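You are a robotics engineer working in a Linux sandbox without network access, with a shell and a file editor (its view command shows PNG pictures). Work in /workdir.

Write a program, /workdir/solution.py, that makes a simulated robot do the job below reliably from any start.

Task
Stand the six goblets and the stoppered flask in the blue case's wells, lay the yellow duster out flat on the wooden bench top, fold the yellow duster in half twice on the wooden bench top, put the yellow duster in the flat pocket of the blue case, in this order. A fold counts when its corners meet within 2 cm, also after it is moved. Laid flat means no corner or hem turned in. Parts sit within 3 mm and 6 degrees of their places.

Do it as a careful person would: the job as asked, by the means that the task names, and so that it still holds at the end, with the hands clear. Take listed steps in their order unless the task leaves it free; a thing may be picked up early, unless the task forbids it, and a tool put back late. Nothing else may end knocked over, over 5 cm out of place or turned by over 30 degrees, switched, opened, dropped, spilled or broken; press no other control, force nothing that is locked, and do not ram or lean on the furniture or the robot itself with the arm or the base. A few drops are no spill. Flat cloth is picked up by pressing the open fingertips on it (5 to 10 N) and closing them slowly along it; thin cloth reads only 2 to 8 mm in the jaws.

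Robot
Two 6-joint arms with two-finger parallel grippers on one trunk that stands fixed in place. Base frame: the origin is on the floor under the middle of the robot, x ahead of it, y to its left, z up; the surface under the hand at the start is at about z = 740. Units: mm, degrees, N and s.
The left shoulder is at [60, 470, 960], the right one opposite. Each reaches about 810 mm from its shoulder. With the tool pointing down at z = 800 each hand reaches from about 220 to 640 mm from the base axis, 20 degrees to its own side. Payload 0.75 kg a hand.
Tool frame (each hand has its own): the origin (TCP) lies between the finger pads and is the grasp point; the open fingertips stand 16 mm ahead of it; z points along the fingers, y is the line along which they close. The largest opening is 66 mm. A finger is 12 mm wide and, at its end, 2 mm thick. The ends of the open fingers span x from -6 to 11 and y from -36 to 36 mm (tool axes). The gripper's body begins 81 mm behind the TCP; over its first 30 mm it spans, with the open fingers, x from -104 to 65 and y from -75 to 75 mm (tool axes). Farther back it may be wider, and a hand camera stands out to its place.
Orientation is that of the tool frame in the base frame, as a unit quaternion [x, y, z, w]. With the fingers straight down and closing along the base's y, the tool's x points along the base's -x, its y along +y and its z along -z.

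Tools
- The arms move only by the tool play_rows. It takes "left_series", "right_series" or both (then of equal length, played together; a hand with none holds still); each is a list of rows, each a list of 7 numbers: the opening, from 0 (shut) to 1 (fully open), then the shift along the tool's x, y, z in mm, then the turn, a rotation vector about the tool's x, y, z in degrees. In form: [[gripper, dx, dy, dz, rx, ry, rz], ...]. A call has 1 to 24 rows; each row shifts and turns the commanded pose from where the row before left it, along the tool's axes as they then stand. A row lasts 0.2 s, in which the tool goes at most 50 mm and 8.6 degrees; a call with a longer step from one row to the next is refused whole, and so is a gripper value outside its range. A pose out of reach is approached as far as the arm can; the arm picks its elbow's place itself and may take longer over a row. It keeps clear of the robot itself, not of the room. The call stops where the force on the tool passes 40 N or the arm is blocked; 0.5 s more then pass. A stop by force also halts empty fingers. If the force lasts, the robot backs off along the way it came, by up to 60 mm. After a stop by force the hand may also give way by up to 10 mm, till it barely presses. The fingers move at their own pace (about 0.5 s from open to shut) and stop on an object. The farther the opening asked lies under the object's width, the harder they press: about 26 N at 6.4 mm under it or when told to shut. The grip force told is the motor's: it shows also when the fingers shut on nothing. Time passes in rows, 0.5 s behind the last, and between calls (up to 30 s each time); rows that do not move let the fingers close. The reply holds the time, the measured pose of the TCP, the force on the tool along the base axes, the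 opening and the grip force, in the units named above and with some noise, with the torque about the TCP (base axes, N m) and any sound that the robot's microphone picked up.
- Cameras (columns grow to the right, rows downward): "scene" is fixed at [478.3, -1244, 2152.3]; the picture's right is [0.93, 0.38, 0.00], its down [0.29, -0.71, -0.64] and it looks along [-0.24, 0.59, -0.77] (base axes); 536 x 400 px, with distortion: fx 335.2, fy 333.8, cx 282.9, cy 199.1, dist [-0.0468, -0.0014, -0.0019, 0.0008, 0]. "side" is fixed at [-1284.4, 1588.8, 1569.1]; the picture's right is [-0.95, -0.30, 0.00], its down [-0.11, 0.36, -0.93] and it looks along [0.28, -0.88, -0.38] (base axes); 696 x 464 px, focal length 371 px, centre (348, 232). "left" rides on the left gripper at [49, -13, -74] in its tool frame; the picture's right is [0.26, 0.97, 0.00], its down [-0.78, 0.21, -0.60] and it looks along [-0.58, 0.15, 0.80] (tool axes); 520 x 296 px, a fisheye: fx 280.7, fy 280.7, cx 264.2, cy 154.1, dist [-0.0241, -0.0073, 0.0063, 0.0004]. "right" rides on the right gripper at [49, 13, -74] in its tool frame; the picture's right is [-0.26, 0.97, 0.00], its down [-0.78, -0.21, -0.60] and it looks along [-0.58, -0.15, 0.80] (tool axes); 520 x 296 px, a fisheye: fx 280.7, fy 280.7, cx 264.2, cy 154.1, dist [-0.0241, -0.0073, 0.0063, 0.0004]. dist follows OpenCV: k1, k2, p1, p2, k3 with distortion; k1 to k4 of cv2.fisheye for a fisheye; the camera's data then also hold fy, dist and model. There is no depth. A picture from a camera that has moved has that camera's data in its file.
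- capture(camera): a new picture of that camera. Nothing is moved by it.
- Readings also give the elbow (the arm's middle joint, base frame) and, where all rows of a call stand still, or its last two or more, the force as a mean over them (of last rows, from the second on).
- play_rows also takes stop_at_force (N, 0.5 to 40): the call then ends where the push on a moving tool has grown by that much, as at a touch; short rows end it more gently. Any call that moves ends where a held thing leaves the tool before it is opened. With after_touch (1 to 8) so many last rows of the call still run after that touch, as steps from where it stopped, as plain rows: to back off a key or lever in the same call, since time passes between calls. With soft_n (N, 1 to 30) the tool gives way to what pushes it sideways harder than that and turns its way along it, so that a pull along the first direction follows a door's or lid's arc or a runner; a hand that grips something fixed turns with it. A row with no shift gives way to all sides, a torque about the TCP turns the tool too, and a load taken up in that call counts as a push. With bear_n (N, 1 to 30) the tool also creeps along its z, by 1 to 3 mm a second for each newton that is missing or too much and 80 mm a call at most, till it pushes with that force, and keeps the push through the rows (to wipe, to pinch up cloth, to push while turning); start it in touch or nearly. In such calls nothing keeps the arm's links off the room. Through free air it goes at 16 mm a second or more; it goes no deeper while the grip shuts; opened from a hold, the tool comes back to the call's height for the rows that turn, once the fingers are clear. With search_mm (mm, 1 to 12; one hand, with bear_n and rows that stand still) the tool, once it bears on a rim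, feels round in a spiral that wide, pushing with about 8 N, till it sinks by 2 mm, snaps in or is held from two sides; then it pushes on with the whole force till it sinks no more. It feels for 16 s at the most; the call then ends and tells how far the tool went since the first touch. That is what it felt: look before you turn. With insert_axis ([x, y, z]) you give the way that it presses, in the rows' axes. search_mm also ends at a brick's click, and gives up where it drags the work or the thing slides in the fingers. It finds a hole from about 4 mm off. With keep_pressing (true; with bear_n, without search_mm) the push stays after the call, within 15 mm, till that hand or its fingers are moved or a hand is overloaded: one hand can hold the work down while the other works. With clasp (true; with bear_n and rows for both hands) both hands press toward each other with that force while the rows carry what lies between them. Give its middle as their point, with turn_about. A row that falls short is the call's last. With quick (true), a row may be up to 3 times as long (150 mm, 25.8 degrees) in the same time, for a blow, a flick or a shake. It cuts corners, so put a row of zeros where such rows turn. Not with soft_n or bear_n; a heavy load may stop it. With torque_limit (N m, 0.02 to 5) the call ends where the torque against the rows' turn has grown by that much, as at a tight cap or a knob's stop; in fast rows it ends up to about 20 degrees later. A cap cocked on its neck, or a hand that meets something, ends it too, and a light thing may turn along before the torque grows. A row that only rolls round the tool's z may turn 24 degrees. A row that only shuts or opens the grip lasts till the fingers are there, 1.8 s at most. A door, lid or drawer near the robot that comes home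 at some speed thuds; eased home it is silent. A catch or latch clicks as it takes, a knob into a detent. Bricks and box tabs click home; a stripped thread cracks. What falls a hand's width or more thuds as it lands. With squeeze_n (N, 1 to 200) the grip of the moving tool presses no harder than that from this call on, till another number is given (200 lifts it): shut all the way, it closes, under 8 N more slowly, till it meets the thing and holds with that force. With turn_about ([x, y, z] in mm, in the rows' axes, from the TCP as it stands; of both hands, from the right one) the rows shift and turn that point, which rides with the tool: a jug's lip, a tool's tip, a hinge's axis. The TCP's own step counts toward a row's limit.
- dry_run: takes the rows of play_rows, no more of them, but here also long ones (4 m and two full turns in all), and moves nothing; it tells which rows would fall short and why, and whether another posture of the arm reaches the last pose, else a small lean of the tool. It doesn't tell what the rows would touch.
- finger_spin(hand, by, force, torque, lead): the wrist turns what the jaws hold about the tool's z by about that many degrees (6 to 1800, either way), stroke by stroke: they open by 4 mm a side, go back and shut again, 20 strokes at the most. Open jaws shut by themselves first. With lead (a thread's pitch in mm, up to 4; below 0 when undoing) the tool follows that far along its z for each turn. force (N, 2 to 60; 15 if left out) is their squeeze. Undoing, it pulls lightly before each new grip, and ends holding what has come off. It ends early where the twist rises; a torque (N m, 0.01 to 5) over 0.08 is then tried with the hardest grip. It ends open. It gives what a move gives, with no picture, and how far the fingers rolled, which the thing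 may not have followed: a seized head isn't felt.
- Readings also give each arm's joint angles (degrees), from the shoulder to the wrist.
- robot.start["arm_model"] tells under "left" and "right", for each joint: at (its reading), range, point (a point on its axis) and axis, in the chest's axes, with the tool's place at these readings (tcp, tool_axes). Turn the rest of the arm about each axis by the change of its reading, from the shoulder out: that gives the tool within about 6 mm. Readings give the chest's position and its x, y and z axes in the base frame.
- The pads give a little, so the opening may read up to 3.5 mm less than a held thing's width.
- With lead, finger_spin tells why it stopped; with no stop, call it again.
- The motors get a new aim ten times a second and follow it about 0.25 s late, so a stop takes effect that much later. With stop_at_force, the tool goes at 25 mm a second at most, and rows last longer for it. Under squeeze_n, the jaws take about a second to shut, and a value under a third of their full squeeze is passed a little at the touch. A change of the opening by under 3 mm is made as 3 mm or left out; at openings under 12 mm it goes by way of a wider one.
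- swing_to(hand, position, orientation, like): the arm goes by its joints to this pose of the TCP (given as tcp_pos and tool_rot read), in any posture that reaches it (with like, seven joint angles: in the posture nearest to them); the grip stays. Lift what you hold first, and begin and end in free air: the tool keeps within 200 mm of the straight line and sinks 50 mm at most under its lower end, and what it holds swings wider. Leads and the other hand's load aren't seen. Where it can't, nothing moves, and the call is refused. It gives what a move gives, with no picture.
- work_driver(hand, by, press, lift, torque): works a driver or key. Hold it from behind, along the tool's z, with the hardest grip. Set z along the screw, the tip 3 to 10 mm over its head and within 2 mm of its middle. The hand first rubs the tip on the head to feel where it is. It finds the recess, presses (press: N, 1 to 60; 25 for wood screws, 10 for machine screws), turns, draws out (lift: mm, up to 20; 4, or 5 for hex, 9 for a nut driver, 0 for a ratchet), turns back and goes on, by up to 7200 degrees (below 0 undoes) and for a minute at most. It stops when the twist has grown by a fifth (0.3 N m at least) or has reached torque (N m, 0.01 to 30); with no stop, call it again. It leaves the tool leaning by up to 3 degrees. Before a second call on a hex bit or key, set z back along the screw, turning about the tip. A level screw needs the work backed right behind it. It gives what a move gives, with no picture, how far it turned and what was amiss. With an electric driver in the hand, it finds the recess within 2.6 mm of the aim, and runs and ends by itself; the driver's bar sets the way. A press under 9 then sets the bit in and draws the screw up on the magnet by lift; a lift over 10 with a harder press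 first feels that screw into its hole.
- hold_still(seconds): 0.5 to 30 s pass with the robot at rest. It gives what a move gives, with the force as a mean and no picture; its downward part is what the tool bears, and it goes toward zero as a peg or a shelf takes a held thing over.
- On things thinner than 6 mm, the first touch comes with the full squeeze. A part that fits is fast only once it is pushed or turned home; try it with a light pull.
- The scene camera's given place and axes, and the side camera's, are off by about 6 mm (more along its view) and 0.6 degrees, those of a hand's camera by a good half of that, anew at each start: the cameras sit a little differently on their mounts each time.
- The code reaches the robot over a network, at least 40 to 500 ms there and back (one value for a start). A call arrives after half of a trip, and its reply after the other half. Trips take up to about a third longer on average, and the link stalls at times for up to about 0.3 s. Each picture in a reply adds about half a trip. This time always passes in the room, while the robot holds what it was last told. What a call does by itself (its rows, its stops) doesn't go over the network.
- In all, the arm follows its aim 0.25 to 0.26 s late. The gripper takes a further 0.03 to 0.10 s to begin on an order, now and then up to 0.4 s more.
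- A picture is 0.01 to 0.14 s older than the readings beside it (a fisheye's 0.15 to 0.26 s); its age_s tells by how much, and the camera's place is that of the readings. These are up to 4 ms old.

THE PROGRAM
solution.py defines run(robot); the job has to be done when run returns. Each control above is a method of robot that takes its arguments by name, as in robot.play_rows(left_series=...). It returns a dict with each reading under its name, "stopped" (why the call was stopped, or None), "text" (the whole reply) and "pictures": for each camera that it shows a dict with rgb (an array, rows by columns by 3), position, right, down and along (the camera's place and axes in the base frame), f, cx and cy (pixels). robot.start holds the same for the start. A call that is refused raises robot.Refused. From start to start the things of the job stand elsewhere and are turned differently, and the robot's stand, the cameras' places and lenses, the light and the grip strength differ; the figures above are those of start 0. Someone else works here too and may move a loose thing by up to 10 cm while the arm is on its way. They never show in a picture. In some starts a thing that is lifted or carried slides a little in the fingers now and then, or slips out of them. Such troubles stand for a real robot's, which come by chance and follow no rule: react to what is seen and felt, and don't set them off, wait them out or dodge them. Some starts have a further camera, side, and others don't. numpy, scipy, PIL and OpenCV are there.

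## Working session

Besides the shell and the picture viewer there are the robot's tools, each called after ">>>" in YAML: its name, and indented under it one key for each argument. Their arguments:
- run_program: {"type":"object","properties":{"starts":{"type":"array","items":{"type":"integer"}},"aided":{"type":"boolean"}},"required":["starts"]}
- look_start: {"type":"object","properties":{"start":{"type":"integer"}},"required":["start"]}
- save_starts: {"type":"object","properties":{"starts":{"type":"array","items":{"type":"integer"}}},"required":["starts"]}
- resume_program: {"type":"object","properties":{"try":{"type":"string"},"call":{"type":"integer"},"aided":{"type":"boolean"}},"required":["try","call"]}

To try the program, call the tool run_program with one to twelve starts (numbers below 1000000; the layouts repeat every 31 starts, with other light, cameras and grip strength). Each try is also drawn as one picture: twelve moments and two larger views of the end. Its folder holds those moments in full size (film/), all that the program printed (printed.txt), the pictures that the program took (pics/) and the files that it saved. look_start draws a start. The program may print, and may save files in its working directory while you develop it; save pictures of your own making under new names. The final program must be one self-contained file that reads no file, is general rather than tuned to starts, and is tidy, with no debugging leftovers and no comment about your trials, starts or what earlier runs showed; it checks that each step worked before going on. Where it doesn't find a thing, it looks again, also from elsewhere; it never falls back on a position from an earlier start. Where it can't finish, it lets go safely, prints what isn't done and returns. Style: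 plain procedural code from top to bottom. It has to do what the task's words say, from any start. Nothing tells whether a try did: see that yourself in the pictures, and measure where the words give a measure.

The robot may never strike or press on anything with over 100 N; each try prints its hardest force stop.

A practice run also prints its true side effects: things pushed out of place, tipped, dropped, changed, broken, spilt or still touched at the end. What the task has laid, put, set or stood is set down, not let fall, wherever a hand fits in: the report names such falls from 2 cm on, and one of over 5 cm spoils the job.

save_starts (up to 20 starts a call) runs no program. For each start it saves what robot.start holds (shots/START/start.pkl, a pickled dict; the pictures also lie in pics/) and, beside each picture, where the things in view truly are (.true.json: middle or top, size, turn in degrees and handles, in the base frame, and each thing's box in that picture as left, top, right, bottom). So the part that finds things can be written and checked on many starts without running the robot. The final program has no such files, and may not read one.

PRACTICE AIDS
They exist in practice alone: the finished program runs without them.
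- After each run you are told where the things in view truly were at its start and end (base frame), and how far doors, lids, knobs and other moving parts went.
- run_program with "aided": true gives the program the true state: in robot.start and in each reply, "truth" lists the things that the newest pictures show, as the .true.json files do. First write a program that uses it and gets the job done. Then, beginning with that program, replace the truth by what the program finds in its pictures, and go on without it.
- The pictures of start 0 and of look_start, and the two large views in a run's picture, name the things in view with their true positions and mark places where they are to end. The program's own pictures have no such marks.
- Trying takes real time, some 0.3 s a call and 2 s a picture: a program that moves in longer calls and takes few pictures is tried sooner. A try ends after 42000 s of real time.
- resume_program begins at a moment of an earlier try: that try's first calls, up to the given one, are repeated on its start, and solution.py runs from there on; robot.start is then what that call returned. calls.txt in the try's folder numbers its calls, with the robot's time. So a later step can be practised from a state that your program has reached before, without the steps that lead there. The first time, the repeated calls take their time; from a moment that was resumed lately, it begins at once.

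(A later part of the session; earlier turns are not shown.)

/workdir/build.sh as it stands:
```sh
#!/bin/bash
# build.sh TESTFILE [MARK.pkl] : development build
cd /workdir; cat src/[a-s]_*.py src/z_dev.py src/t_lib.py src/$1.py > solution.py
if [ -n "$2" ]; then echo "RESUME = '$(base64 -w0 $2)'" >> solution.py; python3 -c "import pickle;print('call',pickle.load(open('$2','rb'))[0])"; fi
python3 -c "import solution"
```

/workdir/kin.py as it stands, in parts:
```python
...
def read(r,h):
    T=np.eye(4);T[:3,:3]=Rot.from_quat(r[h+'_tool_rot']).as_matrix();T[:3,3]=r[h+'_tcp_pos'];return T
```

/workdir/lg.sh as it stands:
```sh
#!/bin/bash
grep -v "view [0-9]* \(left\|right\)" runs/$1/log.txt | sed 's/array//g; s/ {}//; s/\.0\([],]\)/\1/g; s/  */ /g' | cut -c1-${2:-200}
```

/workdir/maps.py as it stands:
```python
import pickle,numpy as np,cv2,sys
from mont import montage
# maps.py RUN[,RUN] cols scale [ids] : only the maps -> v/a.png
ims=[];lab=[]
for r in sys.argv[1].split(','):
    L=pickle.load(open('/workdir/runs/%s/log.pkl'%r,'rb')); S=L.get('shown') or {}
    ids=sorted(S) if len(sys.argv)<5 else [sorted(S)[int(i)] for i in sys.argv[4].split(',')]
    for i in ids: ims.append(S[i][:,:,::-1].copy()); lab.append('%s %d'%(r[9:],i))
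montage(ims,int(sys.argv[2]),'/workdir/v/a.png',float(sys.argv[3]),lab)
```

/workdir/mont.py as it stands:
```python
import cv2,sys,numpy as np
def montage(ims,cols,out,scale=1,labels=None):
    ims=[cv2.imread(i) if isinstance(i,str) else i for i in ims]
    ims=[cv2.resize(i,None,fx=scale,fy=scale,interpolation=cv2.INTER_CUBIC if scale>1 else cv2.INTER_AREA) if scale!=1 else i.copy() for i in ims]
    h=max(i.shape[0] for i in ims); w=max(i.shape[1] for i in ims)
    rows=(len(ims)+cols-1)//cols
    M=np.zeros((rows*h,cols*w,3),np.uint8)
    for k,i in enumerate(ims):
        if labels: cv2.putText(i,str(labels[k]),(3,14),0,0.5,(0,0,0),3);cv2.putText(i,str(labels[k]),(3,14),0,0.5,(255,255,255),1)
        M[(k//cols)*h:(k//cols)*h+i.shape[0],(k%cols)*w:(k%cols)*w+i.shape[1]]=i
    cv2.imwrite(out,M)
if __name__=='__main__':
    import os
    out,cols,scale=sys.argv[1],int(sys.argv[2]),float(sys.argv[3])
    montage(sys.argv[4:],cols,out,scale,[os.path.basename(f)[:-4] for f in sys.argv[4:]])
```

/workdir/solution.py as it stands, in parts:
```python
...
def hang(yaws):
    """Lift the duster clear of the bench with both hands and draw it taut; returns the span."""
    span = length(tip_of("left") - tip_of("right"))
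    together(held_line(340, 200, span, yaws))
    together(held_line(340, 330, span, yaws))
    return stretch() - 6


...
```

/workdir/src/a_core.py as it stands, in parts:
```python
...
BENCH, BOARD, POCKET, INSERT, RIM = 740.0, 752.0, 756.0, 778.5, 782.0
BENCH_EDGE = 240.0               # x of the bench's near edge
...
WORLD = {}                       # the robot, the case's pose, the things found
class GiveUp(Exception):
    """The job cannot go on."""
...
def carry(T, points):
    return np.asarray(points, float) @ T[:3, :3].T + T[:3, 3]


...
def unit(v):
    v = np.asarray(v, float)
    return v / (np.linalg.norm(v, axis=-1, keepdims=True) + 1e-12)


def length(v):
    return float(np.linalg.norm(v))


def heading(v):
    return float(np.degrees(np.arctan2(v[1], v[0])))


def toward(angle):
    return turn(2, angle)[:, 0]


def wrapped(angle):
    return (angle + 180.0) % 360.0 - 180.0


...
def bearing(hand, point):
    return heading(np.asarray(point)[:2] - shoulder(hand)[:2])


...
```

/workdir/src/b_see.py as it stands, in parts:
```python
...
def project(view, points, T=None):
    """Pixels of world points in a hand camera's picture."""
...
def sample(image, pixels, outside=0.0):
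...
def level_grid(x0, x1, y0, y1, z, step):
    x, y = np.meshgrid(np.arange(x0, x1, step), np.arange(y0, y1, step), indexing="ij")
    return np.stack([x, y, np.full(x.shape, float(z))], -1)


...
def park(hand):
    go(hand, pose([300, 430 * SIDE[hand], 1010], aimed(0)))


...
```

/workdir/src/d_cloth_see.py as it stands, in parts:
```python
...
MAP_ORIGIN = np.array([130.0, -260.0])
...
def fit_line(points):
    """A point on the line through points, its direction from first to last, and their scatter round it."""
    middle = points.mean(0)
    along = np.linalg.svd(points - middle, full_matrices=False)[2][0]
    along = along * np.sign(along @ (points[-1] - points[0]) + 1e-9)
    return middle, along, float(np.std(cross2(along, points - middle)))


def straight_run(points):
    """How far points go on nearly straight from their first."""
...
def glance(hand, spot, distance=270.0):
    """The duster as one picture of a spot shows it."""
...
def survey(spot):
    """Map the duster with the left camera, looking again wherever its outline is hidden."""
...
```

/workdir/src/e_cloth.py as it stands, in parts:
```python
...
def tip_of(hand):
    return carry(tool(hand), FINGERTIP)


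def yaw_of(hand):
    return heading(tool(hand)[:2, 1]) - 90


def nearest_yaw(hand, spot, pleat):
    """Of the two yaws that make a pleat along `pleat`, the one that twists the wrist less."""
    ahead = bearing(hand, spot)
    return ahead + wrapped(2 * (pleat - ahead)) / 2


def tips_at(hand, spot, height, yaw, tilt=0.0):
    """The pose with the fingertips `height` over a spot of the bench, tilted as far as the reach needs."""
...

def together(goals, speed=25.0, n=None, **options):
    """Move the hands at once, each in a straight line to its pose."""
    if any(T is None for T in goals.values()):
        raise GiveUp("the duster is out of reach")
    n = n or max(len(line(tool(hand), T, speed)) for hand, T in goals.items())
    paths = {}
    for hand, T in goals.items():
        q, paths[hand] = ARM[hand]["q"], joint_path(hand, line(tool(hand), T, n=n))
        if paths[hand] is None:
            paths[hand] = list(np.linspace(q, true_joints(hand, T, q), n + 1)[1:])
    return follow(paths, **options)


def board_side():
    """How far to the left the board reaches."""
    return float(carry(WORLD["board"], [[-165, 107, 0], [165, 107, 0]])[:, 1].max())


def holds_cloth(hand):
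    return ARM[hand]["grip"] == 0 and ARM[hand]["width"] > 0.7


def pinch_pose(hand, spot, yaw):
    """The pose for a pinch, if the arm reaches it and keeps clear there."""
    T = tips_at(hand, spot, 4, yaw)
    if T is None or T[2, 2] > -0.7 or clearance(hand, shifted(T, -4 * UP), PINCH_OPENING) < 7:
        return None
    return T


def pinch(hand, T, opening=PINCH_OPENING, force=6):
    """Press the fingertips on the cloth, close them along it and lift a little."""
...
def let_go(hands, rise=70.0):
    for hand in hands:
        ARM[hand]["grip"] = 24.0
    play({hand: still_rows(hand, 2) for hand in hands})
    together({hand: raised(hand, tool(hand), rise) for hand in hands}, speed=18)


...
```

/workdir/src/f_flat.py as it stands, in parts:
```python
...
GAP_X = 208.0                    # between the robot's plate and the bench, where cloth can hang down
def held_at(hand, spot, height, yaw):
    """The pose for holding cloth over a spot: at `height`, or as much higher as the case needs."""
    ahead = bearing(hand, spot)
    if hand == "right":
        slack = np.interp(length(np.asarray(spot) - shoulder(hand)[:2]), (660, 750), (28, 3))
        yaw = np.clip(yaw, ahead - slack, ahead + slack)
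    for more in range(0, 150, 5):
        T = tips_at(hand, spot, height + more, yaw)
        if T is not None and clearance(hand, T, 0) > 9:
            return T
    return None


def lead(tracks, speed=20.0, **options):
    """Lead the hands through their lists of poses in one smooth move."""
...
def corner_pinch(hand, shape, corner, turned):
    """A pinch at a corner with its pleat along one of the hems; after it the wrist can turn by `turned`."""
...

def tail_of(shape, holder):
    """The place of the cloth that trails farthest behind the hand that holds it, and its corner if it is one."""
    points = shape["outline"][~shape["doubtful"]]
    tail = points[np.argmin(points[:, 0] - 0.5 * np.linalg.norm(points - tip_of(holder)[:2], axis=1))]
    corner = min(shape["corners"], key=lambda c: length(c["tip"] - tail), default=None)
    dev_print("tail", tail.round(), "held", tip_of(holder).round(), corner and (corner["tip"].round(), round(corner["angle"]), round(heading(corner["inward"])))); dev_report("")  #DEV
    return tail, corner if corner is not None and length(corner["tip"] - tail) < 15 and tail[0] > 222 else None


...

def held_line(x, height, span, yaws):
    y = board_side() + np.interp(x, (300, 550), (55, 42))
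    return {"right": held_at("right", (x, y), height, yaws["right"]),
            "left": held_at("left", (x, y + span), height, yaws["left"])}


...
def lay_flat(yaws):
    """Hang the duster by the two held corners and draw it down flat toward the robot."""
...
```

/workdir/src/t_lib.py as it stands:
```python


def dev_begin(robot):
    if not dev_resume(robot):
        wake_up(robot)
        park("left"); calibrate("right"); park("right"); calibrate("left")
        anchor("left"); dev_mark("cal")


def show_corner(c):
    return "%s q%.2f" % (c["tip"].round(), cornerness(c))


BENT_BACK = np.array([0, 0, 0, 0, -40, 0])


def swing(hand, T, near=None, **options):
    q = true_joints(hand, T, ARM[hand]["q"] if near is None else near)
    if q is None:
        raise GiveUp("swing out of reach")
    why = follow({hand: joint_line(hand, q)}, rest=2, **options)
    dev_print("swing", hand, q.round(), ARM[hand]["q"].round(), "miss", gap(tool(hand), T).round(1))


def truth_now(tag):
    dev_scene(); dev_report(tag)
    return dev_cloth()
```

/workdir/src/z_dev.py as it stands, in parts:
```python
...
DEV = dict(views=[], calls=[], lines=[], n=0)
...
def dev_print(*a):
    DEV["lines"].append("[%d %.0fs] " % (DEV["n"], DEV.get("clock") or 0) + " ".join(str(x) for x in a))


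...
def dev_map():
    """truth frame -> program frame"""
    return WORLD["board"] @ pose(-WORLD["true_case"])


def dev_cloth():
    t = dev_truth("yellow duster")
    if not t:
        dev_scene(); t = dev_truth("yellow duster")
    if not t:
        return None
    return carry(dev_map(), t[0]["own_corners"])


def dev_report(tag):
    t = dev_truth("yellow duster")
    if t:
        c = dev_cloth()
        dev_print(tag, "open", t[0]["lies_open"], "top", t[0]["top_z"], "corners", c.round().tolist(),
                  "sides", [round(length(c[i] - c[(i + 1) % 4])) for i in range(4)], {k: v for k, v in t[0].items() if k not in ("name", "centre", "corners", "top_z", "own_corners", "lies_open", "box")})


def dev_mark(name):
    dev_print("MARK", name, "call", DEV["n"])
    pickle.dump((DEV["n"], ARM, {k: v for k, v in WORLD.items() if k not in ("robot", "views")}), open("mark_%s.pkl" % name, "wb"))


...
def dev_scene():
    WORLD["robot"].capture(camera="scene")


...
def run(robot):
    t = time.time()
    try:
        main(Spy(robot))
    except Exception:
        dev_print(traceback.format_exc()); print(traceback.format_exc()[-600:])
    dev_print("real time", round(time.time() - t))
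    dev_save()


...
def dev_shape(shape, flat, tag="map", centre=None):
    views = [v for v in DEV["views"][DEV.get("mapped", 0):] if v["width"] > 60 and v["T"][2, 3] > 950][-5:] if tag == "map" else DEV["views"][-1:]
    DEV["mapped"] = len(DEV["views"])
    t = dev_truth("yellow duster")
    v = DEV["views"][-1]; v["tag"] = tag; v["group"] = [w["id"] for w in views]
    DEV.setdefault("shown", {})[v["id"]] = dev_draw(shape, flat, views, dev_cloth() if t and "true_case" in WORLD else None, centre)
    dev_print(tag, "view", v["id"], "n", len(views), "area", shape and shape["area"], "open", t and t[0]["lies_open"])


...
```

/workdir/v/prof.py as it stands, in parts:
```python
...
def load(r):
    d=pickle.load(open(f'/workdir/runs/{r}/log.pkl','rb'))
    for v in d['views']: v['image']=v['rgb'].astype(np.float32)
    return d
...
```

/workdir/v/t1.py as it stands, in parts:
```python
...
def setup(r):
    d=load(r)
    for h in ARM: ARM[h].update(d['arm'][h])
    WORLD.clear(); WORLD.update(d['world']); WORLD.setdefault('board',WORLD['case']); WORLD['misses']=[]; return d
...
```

View /workdir/v/a.png

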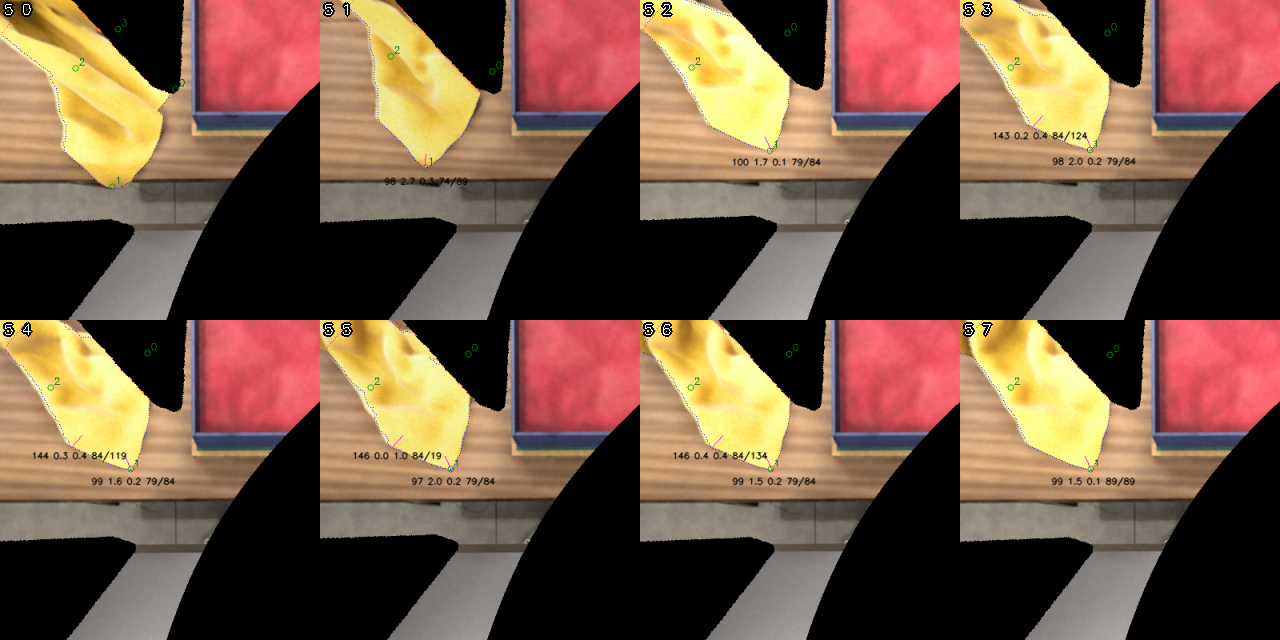

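```bash
cd /workdir; python3 - <<'E'
import pickle
s=pickle.load(open('shots/0/start.pkl','rb'))
print([j['range'] for j in s['arm_model']['right']['joints']] if 'joints' in s['arm_model']['right'] else s['arm_model']['right'])
E
python3 - <<'E'
s=open('src/f_flat.py').read()
a=s.index('def tail_of'); b=s.index('def held_line')
s=s[:a]+'''def tail_of(shape, held):
    """The place of the cloth that trails farthest behind where it is held, and its corner if it is one."""
    points = shape["outline"][~shape["doubtful"]]
    tail = points[np.argmin(points[:, 0] - 0.5 * np.linalg.norm(points - held[:2], axis=1))]
    corner = min(shape["corners"], key=lambda c: length(c["tip"] - tail), default=None)
    dev_print("tail", tail.round(), "held", held.round(), corner and (corner["tip"].round(), round(corner["angle"]), round(heading(corner["inward"])), corner["runs"])); dev_report("")  #DEV
    return tail, corner if corner is not None and length(corner["tip"] - tail) < 15 and tail[0] > 222 else None


def right_hand_place(yaws, xs):
    """A spot beside the board and a yaw for which the right hand can pinch, with room for error."""
    for slack in (9, 6, 3, 0):
        for yaw in yaws:
            for x in xs:
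                for y in board_side() + np.arange(55, 90, 5):
                    errors = np.vstack([np.zeros(3), slack * np.eye(3), -slack * np.eye(3)]) * (1, 1, 0.7)
                    if all(pinch_pose("right", (x + dx, y + dy), yaw + turned) is not None for dx, dy, turned in errors):
                        return np.array([x, y]), yaw
    raise GiveUp("the right hand cannot reach the bench beside the case")


def drape(y, way, drop, reach, yaw):
    """Lower what hangs from the left hand past the bench's edge, then draw it up over the edge along `way`."""
    spot, edge = tip_of("left")[:2], np.array([BENCH_EDGE, y])
    stations = [(spot, 200), ((spot + edge) / 2, 380), ((GAP_X, y), 410), ((GAP_X, y), drop)]
    stations += [(edge + ahead * toward(way)[:2], height)
                 for ahead, height in ((0.45 * drop, 0.85 * drop), (0.85 * drop, 0.45 * drop), (reach, 40))]
    lead({"left": [held_at("left", spot, height, yaw) for spot, height in stations]}, speed=28, rest=1)


def take_hem(spot):
    """Draw the heap out so that one corner trails, then pinch the hem a little way from that corner."""
    yaw = bearing("left", spot)
    if not pinch("left", pinch_pose("left", spot, yaw)):
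        return let_go(["left"])
    drape(board_side() + 160, 0, 150, 370, yaw)
    held = tip_of("left")
    let_go(["left"])
    shape = survey(held[:2] - (170, 0))
    corner = shape and tail_of(shape, held)[1]
    if corner is None:
        return False
    k = int(np.argmax(corner["runs"]))
    along, across = corner["sides"][k], corner["sides"][1 - k]
    spot = corner["at"] + np.clip(corner["runs"][k] - 12, 60, 90) * along + 25 * across
    T = pinch_pose("left", spot, nearest_yaw("left", spot, heading(along)))
    return T is not None and (pinch("left", T) or let_go(["left"]))


def first_corner():
    """With the duster hanging from the left hand: pinch its lowest corner with the right hand."""
    goal, _ = right_hand_place((74, 80), (300, 290, 310))
    y, yaw = goal[1] - 50, yaw_of("left")
    dev_print("goal", goal)  #DEV
    for _ in range(3):
        drape(y, 25, 220, 270, yaw)
        for _ in range(6):
            shape = glance("right", (BENCH_EDGE + 10, goal[1] - 15))
            if shape is None:
                return False
            held = tip_of("left")
            tail, corner = tail_of(shape, held)
            T = corner and corner_pinch("right", shape, corner, 0)
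            if T is not None:
                return pinch("right", T) or let_go(["right"])
            spot = tail + 27 * (unit(held[:2] - tail) if corner is None else corner["inward"])
            if spot[0] > goal[0] + 10:
                break
            way = toward(np.clip(heading(goal - spot), 5, 45))[:2]
            pull = max((goal[0] - spot[0]) / way[0], 12) * (0.7 if corner is None else 1)
            lead({"left": [held_at("left", tail + (length(held[:2] - tail) + pull) * way, 40, yaw)]}, speed=14, rest=1)
        park("right")
        y, yaw = y + np.clip(goal[1] - spot[1], -40, 40), yaw + 30
    return False


def second_corner():
    """Hang the duster between the two hands, and move the left hand to its lowest corner."""
    y, yaw = board_side() + 50, yaw_of("left") + 50
    stations = [(310, 150, 440, 200), (300, 300, 320, 300), (200, 300, 230, 300), (200, 150, 230, 150),
                (300, 135, 320, 125), (390, 90, 450, 50)]
    lead({"right": [held_at("right", (x, y), height, 85) for x, height, _, _ in stations],
          "left": [held_at("left", (x, y + 270 - 40 * (k == 0)), height, yaw) for k, (_, _, x, height) in enumerate(stations)]}, speed=25)
    dev_scene(); dev_report("draped"); dev_mark("draped2")  #DEV
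    let_go(["left"], rise=110)
    for _ in range(5):
        shape = glance("left", (BENCH_EDGE + 10, y + 150))
        if shape is None:
            return None
        held = tip_of("right")
        tail, corner = tail_of(shape, held)
        if tail[0] > 258:
            break
        lead({"right": [held_at("right", held[:2] + min(275 - tail[0], 50) * toward(-30)[:2], held[2] - BENCH, 85)]}, speed=14, rest=1)
    if corner is None:
        return None
    hem = max(corner["sides"], key=lambda side: side @ (held[:2] - corner["tip"]))
    turned = wrapped(-90 - heading(hem))
    T = corner_pinch("left", shape, dict(corner, sides=[hem]), turned)
    if T is None:
        return None
    if not pinch("left", T):
        return let_go(["left"])
    return yaw_of("left") + turned


'''+s[b:]
open('src/f_flat.py','w').write(s)
E
cat > src/t_s1.py <<'E'

def main(robot):
    dev_begin(robot)
    if not holds_cloth("left") and not holds_cloth("right"):
        park("right")
        ok = take_hem(survey(np.array([480.0, 330.0]))["middle"]); dev_mark("P2")
        if not ok: return
    if not holds_cloth("right"):
        ok = first_corner(); truth_now("A"); dev_mark("A")
        if not ok: return
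    if "yaws" not in WORLD:
        ly = second_corner(); truth_now("C"); dev_print("ly", ly); WORLD["yaws"] = dict(left=ly, right=85); dev_mark("C")
        if ly is None: return
    lay_flat(WORLD["yaws"])
    park("right"); survey(np.array([370.0, board_side() + 190])); dev_report("flat"); dev_mark("flat")
E
./build.sh t_s1
```

```text
{'at': [28.02, 8.06, 0.0, 93.61, -0.04, 79.25, 27.79], 'range': [[-175.0, 175.0], [-104.0, 70.0], [0.0, 0.0], [2.0, 178.0], [-175.0, 175.0], [-105.0, 126.0], [-175.0, 175.0]], 'point': [[60.0, -470.0, -48.1], [60.0, -470.0, 0.0], [60.0, -470.0, 0.0], [149.2, -422.5, 288.7], [322.1, -330.5, 248.2], [408.5, -284.5, 228.0], [407.1, -285.4, 123.3]], 'axis': [[0.0, 0.0, 1.0], [-0.4698, 0.8828, 0.0], [0.0, 0.0, 0.0], [-0.4698, 0.8828, 0.0], [0.8645, 0.4601, -0.2023], [-0.4699, 0.8827, -0.0007], [-0.014, -0.0082, -0.9999]], 'slides': [False, False, False, False, False, False, False], 'tcp': [405.8, -286.2, 28.3], 'tool_axes': [[-0.9999, -0.0033, 0.0132], [-0.0034, 1.0, -0.0081], [-0.0132, -0.0082, -0.9999]]}
```

>>> run_program:
  starts: [5,0]
  aided: true

```text
start 5: the program ran to its end; ended at 135 s after 64 calls; force stops 0; side effects: duster is still touched; picture: runs/044_start5/film.png
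truly, at the start (base frame, mm): small goblet middle [320.0, -175.0, 782.0], turned -90.0 degrees; small goblet middle [544.0, -304.0, 782.0], turned 91.0 degrees; small goblet middle [402.0, -183.0, 782.0], turned 148.0 degrees; small goblet middle [356.0, -273.0, 782.0], turned -117.0 degrees; small goblet middle [473.0, -201.0, 782.0], turned 78.0 degrees; small goblet middle [460.0, -260.0, 782.0], turned -90.0 degrees; engraved flask middle [555.0, -175.0, 805.0], turned -90.0 degrees; flask stopper middle [523.0, -251.0, 771.0], turned -90.0 degrees; yellow duster middle [470.0, 350.0, 756.0], its own corners [[368.0, 333.0, 741.0], [398.0, 370.0, 766.0], [571.0, 409.0, 741.0], [481.0, 261.0, 741.0]], 28% lying open; wooden bench top top [630.0, 110.0, 740.0], turned 90.0 degrees; flat pocket of the blue case top [385.0, -17.0, 756.0], turned 90.0 degrees; goblet set board middle [445.0, -110.0, 753.0], turned -90.0 degrees; blue presentation case middle [445.0, -17.0, 767.0], turned -90.0 degrees
truly, at the end (base frame, mm): small goblet middle [320.0, -175.0, 782.0], turned -90.0 degrees; small goblet middle [544.0, -304.0, 782.0], turned 91.0 degrees; small goblet middle [402.0, -183.0, 782.0], turned 148.0 degrees; small goblet middle [356.0, -273.0, 782.0], turned -117.0 degrees; small goblet middle [473.0, -201.0, 782.0], turned 78.0 degrees; small goblet middle [460.0, -260.0, 782.0], turned -90.0 degrees; engraved flask middle [555.0, -175.0, 805.0], turned -90.0 degrees; flask stopper middle [523.0, -251.0, 771.0], turned -90.0 degrees; yellow duster middle [434.0, 161.0, 760.0], its own corners [[365.0, 117.0, 751.0], [444.0, 190.0, 764.0], [361.0, 235.0, 741.0], [322.0, 127.0, 756.0]], 29% lying open; wooden bench top top [630.0, 110.0, 740.0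], turned 90.0 degrees; flat pocket of the blue case top [385.0, -17.0, 756.0], turned 90.0 degrees; blue presentation case middle [445.0, -17.0, 767.0], turned -90.0 degrees; goblet set board middle [445.0, -110.0, 753.0], turned -90.0 degrees; goblet set leaflet middle [754.0, -103.0, 873.0], turned -89.0 degrees
^^^^^^
  File "solution.py", line 2218, in main
    ok = first_corner(); truth_now("A"); dev_mark("A")
  File "solution.py", line 1249, in first_corner
    drape(y, 25, 220, 270, yaw)
    ~~~~~^^^^^^^^^^^^^^^^^^^^^^
  File "solution.py", line 1221, in drape
    lead({"left": [held_at("left", spot, height, yaw) for spot, height in stations]}, speed=28, rest=1)
    ~~~~^^^^^^^^^^^^^^^^^^^^^^^^^^^^^^^^^^^^^^^^^^^^^^^^^^^^^^^^^^^^^^^^^^^^^^^^^^^^^^^^^^^^^^^^^^^^^^^
  File "solution.py", line 1156, in lead
    raise GiveUp("the duster is out of reach")
<run_path>.GiveUp: the duster is out of reach

start 0: the program ran to its end; ended at 90 s after 50 calls; force stops 0; side effects: duster is still touched; picture: runs/044_start0/film.png
truly, at the start (base frame, mm): small goblet middle [298.0, -294.0, 782.0], turned -166.0 degrees; small goblet middle [320.0, -360.0, 782.0], turned -90.0 degrees; small goblet middle [403.0, -401.0, 782.0], turned -44.0 degrees; small goblet middle [371.0, -333.0, 782.0], turned 104.0 degrees; small goblet middle [476.0, -309.0, 782.0], turned 21.0 degrees; small goblet middle [460.0, -360.0, 782.0], turned -90.0 degrees; engraved flask middle [555.0, -275.0, 805.0], turned -90.0 degrees; flask stopper middle [586.0, -402.0, 771.0], turned -147.0 degrees; yellow duster middle [487.0, 283.0, 756.0], its own corners [[417.0, 275.0, 741.0], [419.0, 335.0, 764.0], [610.0, 336.0, 741.0], [460.0, 209.0, 745.0]], 25%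 lying open; wooden bench top top [630.0, 10.0, 740.0], turned 90.0 degrees; flat pocket of the blue case top [384.0, -117.0, 756.0], turned 90.0 degrees; goblet set board middle [445.0, -210.0, 753.0], turned -90.0 degrees; blue presentation case middle [445.0, -117.0, 767.0], turned -90.0 degrees; goblet set leaflet middle [797.0, -202.0, 873.0], turned -97.0 degrees
truly, at the end (base frame, mm): small goblet middle [298.0, -294.0, 782.0], turned -166.0 degrees; small goblet middle [320.0, -360.0, 782.0], turned -90.0 degrees; small goblet middle [403.0, -401.0, 782.0], turned -44.0 degrees; small goblet middle [371.0, -333.0, 782.0], turned 104.0 degrees; small goblet middle [476.0, -309.0, 782.0], turned 21.0 degrees; small goblet middle [460.0, -360.0, 782.0], turned -90.0 degrees; engraved flask middle [555.0, -275.0, 805.0], turned -90.0 degrees; flask stopper middle [586.0, -402.0, 771.0], turned -147.0 degrees; yellow duster middle [564.0, 137.0, 753.0], its own corners [[499.0, 86.0, 740.0], [413.0, 135.0, 741.0], [523.0, 154.0, 741.0], [607.0, 74.0, 747.0]], 37% lying open; wooden bench top top [630.0, 10.0, 740.0], turned 90.0 degrees; flat pocket of the blue case top [384.0, -117.0, 756.0], turned 90.0 degrees; blue presentation case middle [445.0, -117.0, 767.0], turned -90.0 degrees; label feeder middle [636.0, 380.0, 519.0], turned -90.0 degrees; goblet set board middle [445.0, -210.0, 753.0], turned -90.0 degrees; order board middle [705.0, 380.0, 476.0], turned -90.0 degrees; red bell box middle [750.0, 430.0, 519.0], turned -90.0 degrees
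^^^^^^
  File "solution.py", line 2218, in main
    ok = first_corner(); truth_now("A"); dev_mark("A")
  File "solution.py", line 1249, in first_corner
    drape(y, 25, 220, 270, yaw)
    ~~~~~^^^^^^^^^^^^^^^^^^^^^^
  File "solution.py", line 1221, in drape
    lead({"left": [held_at("left", spot, height, yaw) for spot, height in stations]}, speed=28, rest=1)
    ~~~~^^^^^^^^^^^^^^^^^^^^^^^^^^^^^^^^^^^^^^^^^^^^^^^^^^^^^^^^^^^^^^^^^^^^^^^^^^^^^^^^^^^^^^^^^^^^^^^
  File "solution.py", line 1156, in lead
    raise GiveUp("the duster is out of reach")
<run_path>.GiveUp: the duster is out of reach
```

```bash
cd /workdir; for s in 5 0; do ./lg.sh 044_start$s 170 | grep -v "glance\|shut"; done; python3 maps.py 044_start5,044_start0 5 0.7
```

```text
[30 41s] MARK cal call 30
[33 45s] map view 13 n 5 area 21072.0 open 0.28
[36 51s] pinch left [477. 360. 744.] yaw -15 tilt 0 down [ 1.2 0.7 -0.2 -0.2 -0.3 -0.2] [-1.9 0.7 9.8]
[48 77s] map view 15 n 2 area 21216.0 open 0.28
[48 77s] tail [429. 250.] held [610. 254. 778.] (([429., 251.]), 101, -23, [29, 54])
[48 77s] open 0.28 top 801.0 corners [[475, 187, 741], [431, 235, 760], [510, 225, 741], [572, 208, 741]] sides [69, 82, 64, 99]
[51 83s] pinch left [489. 256. 744.] yaw 28 tilt 0 down [ 2.6 -0.5 -1.5 -0.2 -0.1 -0.1] [ 3.4 -1.5 10.6]
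[54 98s] MARK P2 call 54
[54 98s] goal [300. 148.5]
[58 113s] tail [357. 164.] held [488. 210. 781.] (([374., 268.]), 139, -20, [49, 19])
[58 113s] open 0.32 top 802.0 corners [[348, 166, 758], [448, 237, 763], [373, 271, 742], [340, 124, 754]] sides [123, 85, 151, 43]
[63 131s] tail [357. 234.] held [486. 187. 782.] (([357., 235.]), 96, -34, [49, 113])
[63 131s] open 0.29 top 806.0 corners [[361, 119, 751], [439, 192, 764], [357, 237, 741], [319, 130, 756]] sides [108, 96, 115, 44]
[64 135s] Traceback (most recent call last):
 File "solution.py", line 2143, in run
 main(Spy(robot))
 ~~~~^^^^^^^^^^^^
 File "solution.py", line 2218, in main
 ok = first_corner(); truth_now("A"); dev_mark("A")
 File "solution.py", line 1249, in first_corner
 drape(y, 25, 220, 270, yaw)
 ~~~~~^^^^^^^^^^^^^^^^^^^^^^
 File "solution.py", line 1221, in drape
 lead({"left": [held_at("left", spot, height, yaw) for spot, height in stations]}, speed=28, rest=1)
 ~~~~^^^^^^^^^^^^^^^^^^^^^^^^^^^^^^^^^^^^^^^^^^^^^^^^^^^^^^^^^^^^^^^^^^^^^^^^^^^^^^^^^^^^^^^^^^^^^^^
 File "solution.py", line 1156, in lead
 raise GiveUp("the duster is out of reach")
<run_path>.GiveUp: the duster is out of reach

[64 135s] real time 283
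[26 35s] MARK cal call 26
[29 40s] map view 11 n 5 area 20098.0 open 0.25
[32 46s] pinch left [492. 295. 744.] yaw -22 tilt 0 down [ 3.2 -0.3 -0.1 -0.4 -0.6 0.3] [-3.6 2.3 9.7]
[44 73s] map view 13 n 2 area 31110.0 open 0.38
[44 73s] tail [403. 127.] held [610. 163. 782.] (([403., 127.]), 103, -2, [89, 174])
[44 73s] open 0.38 top 794.0 corners [[490, 94, 741], [398, 127, 741], [515, 164, 741], [594, 87, 744]] sides [97, 122, 111, 104]
[47 80s] pinch left [474. 177. 744.] yaw 50 tilt 0 down [ 3.3 -1.7 -1.9 -0.5 -0.5 0.2] [-9.2 6.5 8.8]
[50 90s] MARK P2 call 50
[50 90s] goal [300. 55.9]
[50 90s] Traceback (most recent call last):
 File "solution.py", line 2143, in run
 main(Spy(robot))
 ~~~~^^^^^^^^^^^^
 File "solution.py", line 2218, in main
 ok = first_corner(); truth_now("A"); dev_mark("A")
 File "solution.py", line 1249, in first_corner
 drape(y, 25, 220, 270, yaw)
 ~~~~~^^^^^^^^^^^^^^^^^^^^^^
 File "solution.py", line 1221, in drape
 lead({"left": [held_at("left", spot, height, yaw) for spot, height in stations]}, speed=28, rest=1)
 ~~~~^^^^^^^^^^^^^^^^^^^^^^^^^^^^^^^^^^^^^^^^^^^^^^^^^^^^^^^^^^^^^^^^^^^^^^^^^^^^^^^^^^^^^^^^^^^^^^^
 File "solution.py", line 1156, in lead
 raise GiveUp("the duster is out of reach")
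<run_path>.GiveUp: the duster is out of reach

[50 90s] real time 179
```

View /workdir/v/a.png

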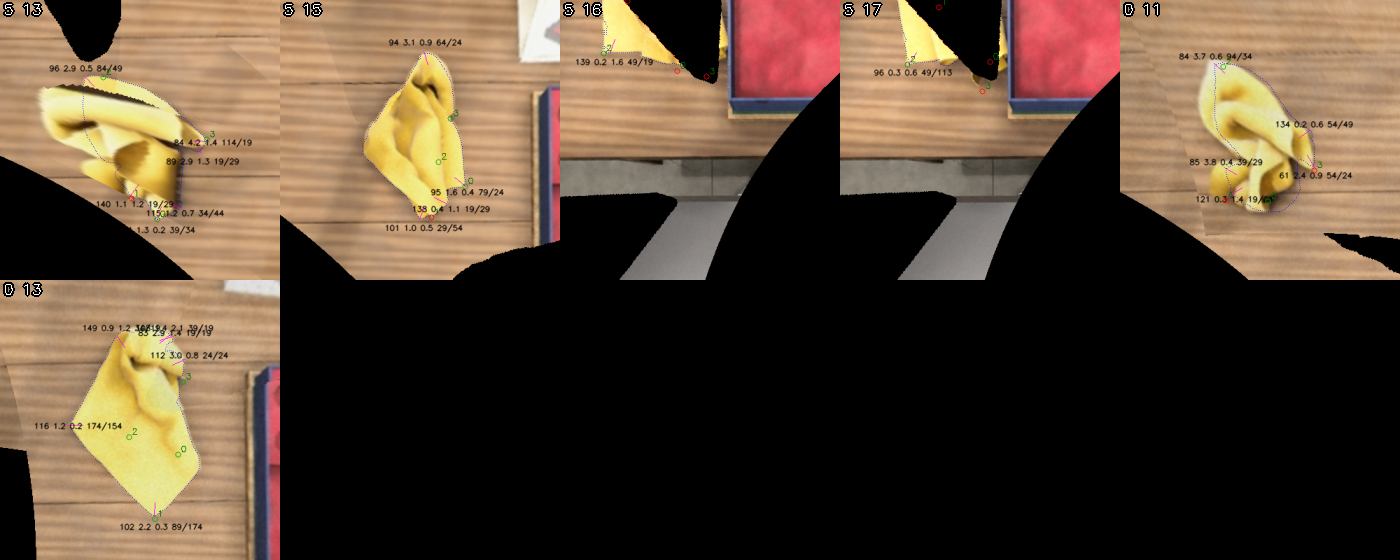

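```bash
cd /workdir; cat > v/hp.py <<'E'
from t1 import *
from mont import montage
ims=[]
for r,i in (('044_start5',13),('044_start0',11)):
    d=setup(r); v=d['views'][i]; v['image']=v['rgb'].astype(np.float32)
    t=[t for t in v['truth'] if t['name']=='yellow duster'][0]; c=carry(dev_map(),t['own_corners']); m=c[:,:2].mean(0)+(20,0)
    G=level_grid(m[0]-150,m[0]+150,m[1]-150,m[1]+150,748,0.5)[::-1,::-1]
    im=sample(v['image'],project(v,G)); im=np.clip((im-60)*1.3,0,255).astype(np.uint8)[:,:,::-1].copy()
    for k,p in enumerate(c):
        q=(int((m[1]+150-p[1])*2),int((m[0]+150-p[0])*2)); cv2.circle(im,q,6,(255,0,0),1); cv2.putText(im,str(k),(q[0]+8,q[1]),0,0.6,(255,0,0),2)
    ims.append(im)
cv2.imwrite('a.png',np.hstack(ims))
E
cd v; PYTHONPATH=.. python3 hp.py
```

```text
Traceback (most recent call last):
  File "/workdir/v/hp.py", line 1, in <module>
    from t1 import *
  File "/workdir/v/t1.py", line 1, in <module>
    from prof import *
  File "/workdir/v/prof.py", line 2, in <module>
    from solution import *
  File "/workdir/solution.py", line 1, in <module>
    import cv2
ModuleNotFoundError: No module named 'cv2'
```

View /workdir/v/a.png

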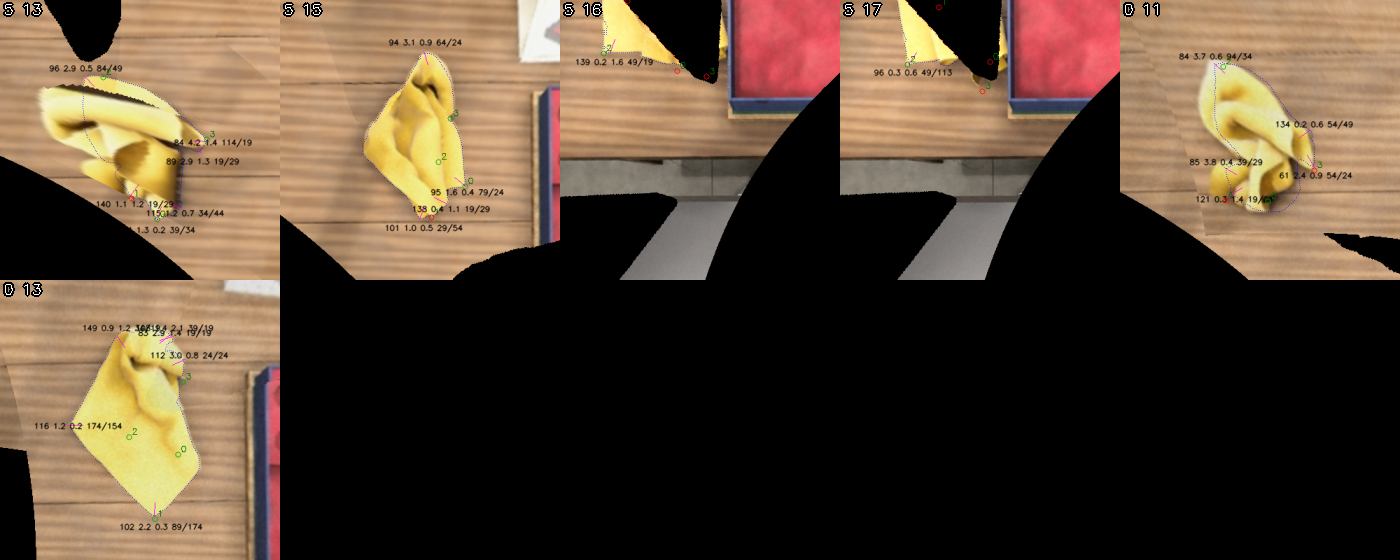

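```bash
cd /workdir/v; python3 hp.py
```

```text
(no output)
```

View /workdir/v/a.png

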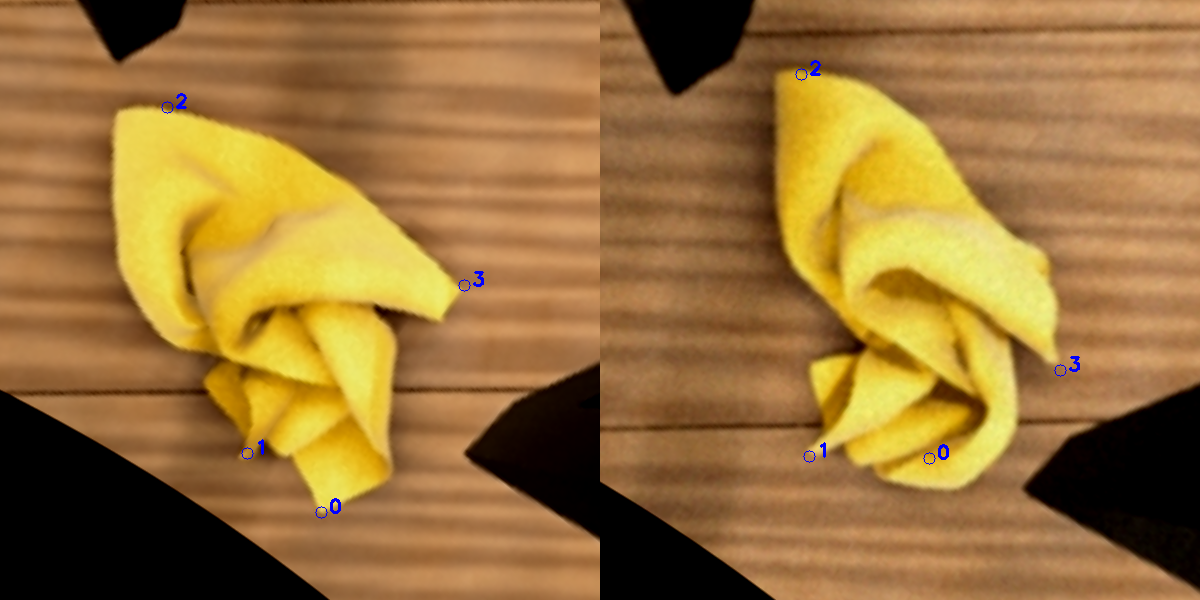

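```bash
cd /workdir; python3 - <<'E'
import re
old=open('v/old_e_cloth.py').read()
lean=re.search(r'^def leaning\(.*?(?=^def )',old,re.S|re.M).group(0)
s=open('src/e_cloth.py').read()
s=s.replace('def together(',lean+'def together(')
open('src/e_cloth.py','w').write(s)
s=open('src/f_flat.py').read()
s=s.replace("        T = tips_at(hand, spot, height + more, yaw)\n","        T = (tips_at if hand == \"right\" else leaning)(hand, spot, height + more, yaw)\n")
a=s.index('def take_hem'); b=s.index('def second_corner')
s=s[:a]+'''def take_hem(shape, away_from):
    """Pinch the cloth near its outline, a little way from the place that lies farthest from `away_from`."""
    outline = shape["outline"]
    far = int(np.linalg.norm(outline - away_from, axis=1).argmax())
    sides = [outline[(far + s * np.arange(4, 130)) % len(outline)] for s in (1, -1)]
    runs = [straight_run(side) for side in sides]
    depth = cv2.distanceTransform(shape["patch"].astype(np.uint8), cv2.DIST_L2, 5)
    for k in np.argsort(runs)[::-1]:
        for at in range(int(np.clip(runs[k] - 14, 55, 85)), 30, -10):
            middle, along, _ = fit_line(sides[k][at - 12:at + 12])
            spot = middle + 26 * (1 - 2 * k) * np.array([-along[1], along[0]])
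            T = pinch_pose("left", spot, nearest_yaw("left", spot, heading(along)))
            if T is not None and depth[tuple(np.rint(spot - MAP_ORIGIN).astype(int))] > 21:
                return pinch("left", T)
    return pinch("left", pinch_pose("left", shape["middle"], bearing("left", shape["middle"])))


def first_corner():
    """With the duster hanging from the left hand: pinch its lowest corner with the right hand."""
    goal, _ = right_hand_place((74, 80), (300, 290, 310))
    y, yaw = goal[1] - 50, yaw_of("left")
    dev_print("goal", goal)  #DEV
    for _ in range(3):
        drape(y, 25, 200, 250, yaw)
        for _ in range(7):
            shape = glance("right", (BENCH_EDGE + 20, goal[1]))
            if shape is None:
                return False
            held = tip_of("left")
            tail, corner = tail_of(shape, held)
            if tail[0] > BENCH_EDGE and length(held[:2] - tail) < 255:
                return False
            T = corner and corner_pinch("right", shape, corner, 0)
            if T is not None:
                return pinch("right", T) or let_go(["right"])
            spot = tail + 27 * (unit(held[:2] - tail) if corner is None else corner["inward"])
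            if spot[0] > goal[0] + 10:
                break
            way = toward(np.clip(heading(goal - spot), 5, 45))[:2]
            pull = max((goal[0] - spot[0]) / way[0], 12) * (0.7 if corner is None else 1)
            lead({"left": [held_at("left", tail + (length(held[:2] - tail) + pull) * way, 40, yaw)]}, speed=14, rest=1)
        park("right")
        y, yaw = y + np.clip(goal[1] - spot[1], -40, 40), yaw + 30
    return False


'''+s[b:]
open('src/f_flat.py','w').write(s)
s=open('src/t_s1.py').read()
a=s.index('    if not holds_cloth("left") and'); b=s.index('    if "yaws"')
s=s[:a]+'''    held = None
    for attempt in range(3):
        if not holds_cloth("left") and not holds_cloth("right"):
            park("right")
            shape = survey(np.array([480.0, 330.0]) if held is None else held - (130, 50))
            ok = take_hem(shape, shape["middle"] if held is None else held); dev_mark("P%d" % attempt)
            if not ok: let_go(["left"]); continue
        if not holds_cloth("right"):
            ok = first_corner(); truth_now("A"); dev_mark("A")
            if ok: break
            held = tip_of("left")[:2]; let_go(["left"])
        else: break
    else: return
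'''+s[b:]
open('src/t_s1.py','w').write(s)
s=open('src/z_dev.py').read()
s=s.replace('''DEV["views"][DEV.get("mapped", 0):] if v["width"] > 60''','''DEV["views"][DEV.get("mapped", 0):] if not v.get("board") and v["width"] > 60''')
s=s.replace("print(traceback.format_exc()[-600:])","print(traceback.format_exc()[-80:])").replace('dev_print(traceback.format_exc());','dev_print(" | ".join(l.strip() for l in traceback.format_exc().splitlines() if "File" in l or ":" in l[:25])[-330:]);')
open('src/z_dev.py','w').write(s)
E
./build.sh t_s1; cat > cl.sh <<'E'
#!/bin/bash
# compact cloth log
for r in runs/$1*; do echo == $r; ./lg.sh ${r#runs/} ${2:-400} | grep -v "glance view\|\] shut\|MARK\|^.[0-9]* [0-9]*s. open" | sed 's/ down \[.*//; s/ top [0-9.]*//; s/, /,/g'; done
E
chmod +x cl.sh
```

```text
(no output)
```

>>> run_program:
  starts: [5,0]
  aided: true

```text
start 5: the program ran to its end; ended at 376 s after 196 calls; force stops 0; side effects: none; picture: runs/045_start5/film.png
truly, at the start (base frame, mm): small goblet middle [320.0, -175.0, 782.0], turned -90.0 degrees; small goblet middle [544.0, -304.0, 782.0], turned 91.0 degrees; small goblet middle [402.0, -183.0, 782.0], turned 148.0 degrees; small goblet middle [356.0, -273.0, 782.0], turned -117.0 degrees; small goblet middle [473.0, -201.0, 782.0], turned 78.0 degrees; small goblet middle [460.0, -260.0, 782.0], turned -90.0 degrees; engraved flask middle [555.0, -175.0, 805.0], turned -90.0 degrees; flask stopper middle [523.0, -251.0, 771.0], turned -90.0 degrees; yellow duster middle [470.0, 350.0, 756.0], its own corners [[368.0, 333.0, 741.0], [398.0, 370.0, 766.0], [571.0, 409.0, 741.0], [481.0, 261.0, 741.0]], 28% lying open; wooden bench top top [630.0, 110.0, 740.0], turned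 90.0 degrees; flat pocket of the blue case top [385.0, -17.0, 756.0], turned 90.0 degrees; goblet set board middle [445.0, -110.0, 753.0], turned -90.0 degrees; blue presentation case middle [445.0, -17.0, 767.0], turned -90.0 degrees
truly, at the end (base frame, mm): small goblet middle [320.0, -175.0, 782.0], turned -90.0 degrees; small goblet middle [544.0, -304.0, 782.0], turned 91.0 degrees; small goblet middle [402.0, -183.0, 782.0], turned 148.0 degrees; small goblet middle [356.0, -273.0, 782.0], turned -117.0 degrees; small goblet middle [473.0, -201.0, 782.0], turned 78.0 degrees; small goblet middle [460.0, -260.0, 782.0], turned -90.0 degrees; engraved flask middle [555.0, -175.0, 805.0], turned -90.0 degrees; flask stopper middle [523.0, -251.0, 771.0], turned -90.0 degrees; yellow duster middle [464.0, 194.0, 744.0], its own corners [[520.0, 91.0, 741.0], [286.0, 209.0, 743.0], [365.0, 192.0, 744.0], [613.0, 137.0, 741.0]], 59% lying open; wooden bench top top [630.0, 110.0, 740.0], turned 90.0 degrees; flat pocket of the blue case top [385.0, -17.0, 756.0], turned 90.0 degrees; blue presentation case middle [445.0, -17.0, 767.0], turned -90.0 degrees; goblet set leaflet middle [754.0, -103.0, 873.0], turned -89.0 degrees; goblet set board middle [445.0, -110.0, 753.0], turned -90.0 degrees

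start 0: the program ran to its end; ended at 168 s after 83 calls; force stops 0; side effects: none; picture: runs/045_start0/film.png
truly, at the start (base frame, mm): small goblet middle [298.0, -294.0, 782.0], turned -166.0 degrees; small goblet middle [320.0, -360.0, 782.0], turned -90.0 degrees; small goblet middle [403.0, -401.0, 782.0], turned -44.0 degrees; small goblet middle [371.0, -333.0, 782.0], turned 104.0 degrees; small goblet middle [476.0, -309.0, 782.0], turned 21.0 degrees; small goblet middle [460.0, -360.0, 782.0], turned -90.0 degrees; engraved flask middle [555.0, -275.0, 805.0], turned -90.0 degrees; flask stopper middle [586.0, -402.0, 771.0], turned -147.0 degrees; yellow duster middle [487.0, 283.0, 756.0], its own corners [[417.0, 275.0, 741.0], [419.0, 335.0, 764.0], [610.0, 336.0, 741.0], [460.0, 209.0, 745.0]], 25% lying open; wooden bench top top [630.0, 10.0, 740.0], turned 90.0 degrees; flat pocket of the blue case top [384.0, -117.0, 756.0], turned 90.0 degrees; goblet set board middle [445.0, -210.0, 753.0], turned -90.0 degrees; blue presentation case middle [445.0, -117.0, 767.0], turned -90.0 degrees; goblet set leaflet middle [797.0, -202.0, 873.0], turned -97.0 degrees
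truly, at the end (base frame, mm): small goblet middle [298.0, -294.0, 782.0], turned -166.0 degrees; small goblet middle [320.0, -360.0, 782.0], turned -90.0 degrees; small goblet middle [403.0, -401.0, 782.0], turned -44.0 degrees; small goblet middle [371.0, -333.0, 782.0], turned 104.0 degrees; small goblet middle [476.0, -309.0, 782.0], turned 21.0 degrees; small goblet middle [460.0, -360.0, 782.0], turned -90.0 degrees; engraved flask middle [555.0, -275.0, 805.0], turned -90.0 degrees; flask stopper middle [586.0, -402.0, 771.0], turned -147.0 degrees; yellow duster middle [409.0, 98.0, 748.0], its own corners [[294.0, 68.0, 754.0], [267.0, 120.0, 741.0], [419.0, 58.0, 776.0], [540.0, 81.0, 758.0]], 39% lying open; wooden bench top top [630.0, 10.0, 740.0], turned 90.0 degrees; flat pocket of the blue case top [384.0, -117.0, 756.0], turned 90.0 degrees; blue presentation case middle [445.0, -117.0, 767.0], turned -90.0 degrees; goblet set board middle [445.0, -210.0, 753.0], turned -90.0 degrees; goblet set leaflet middle [797.0, -202.0, 873.0], turned -97.0 degrees
```

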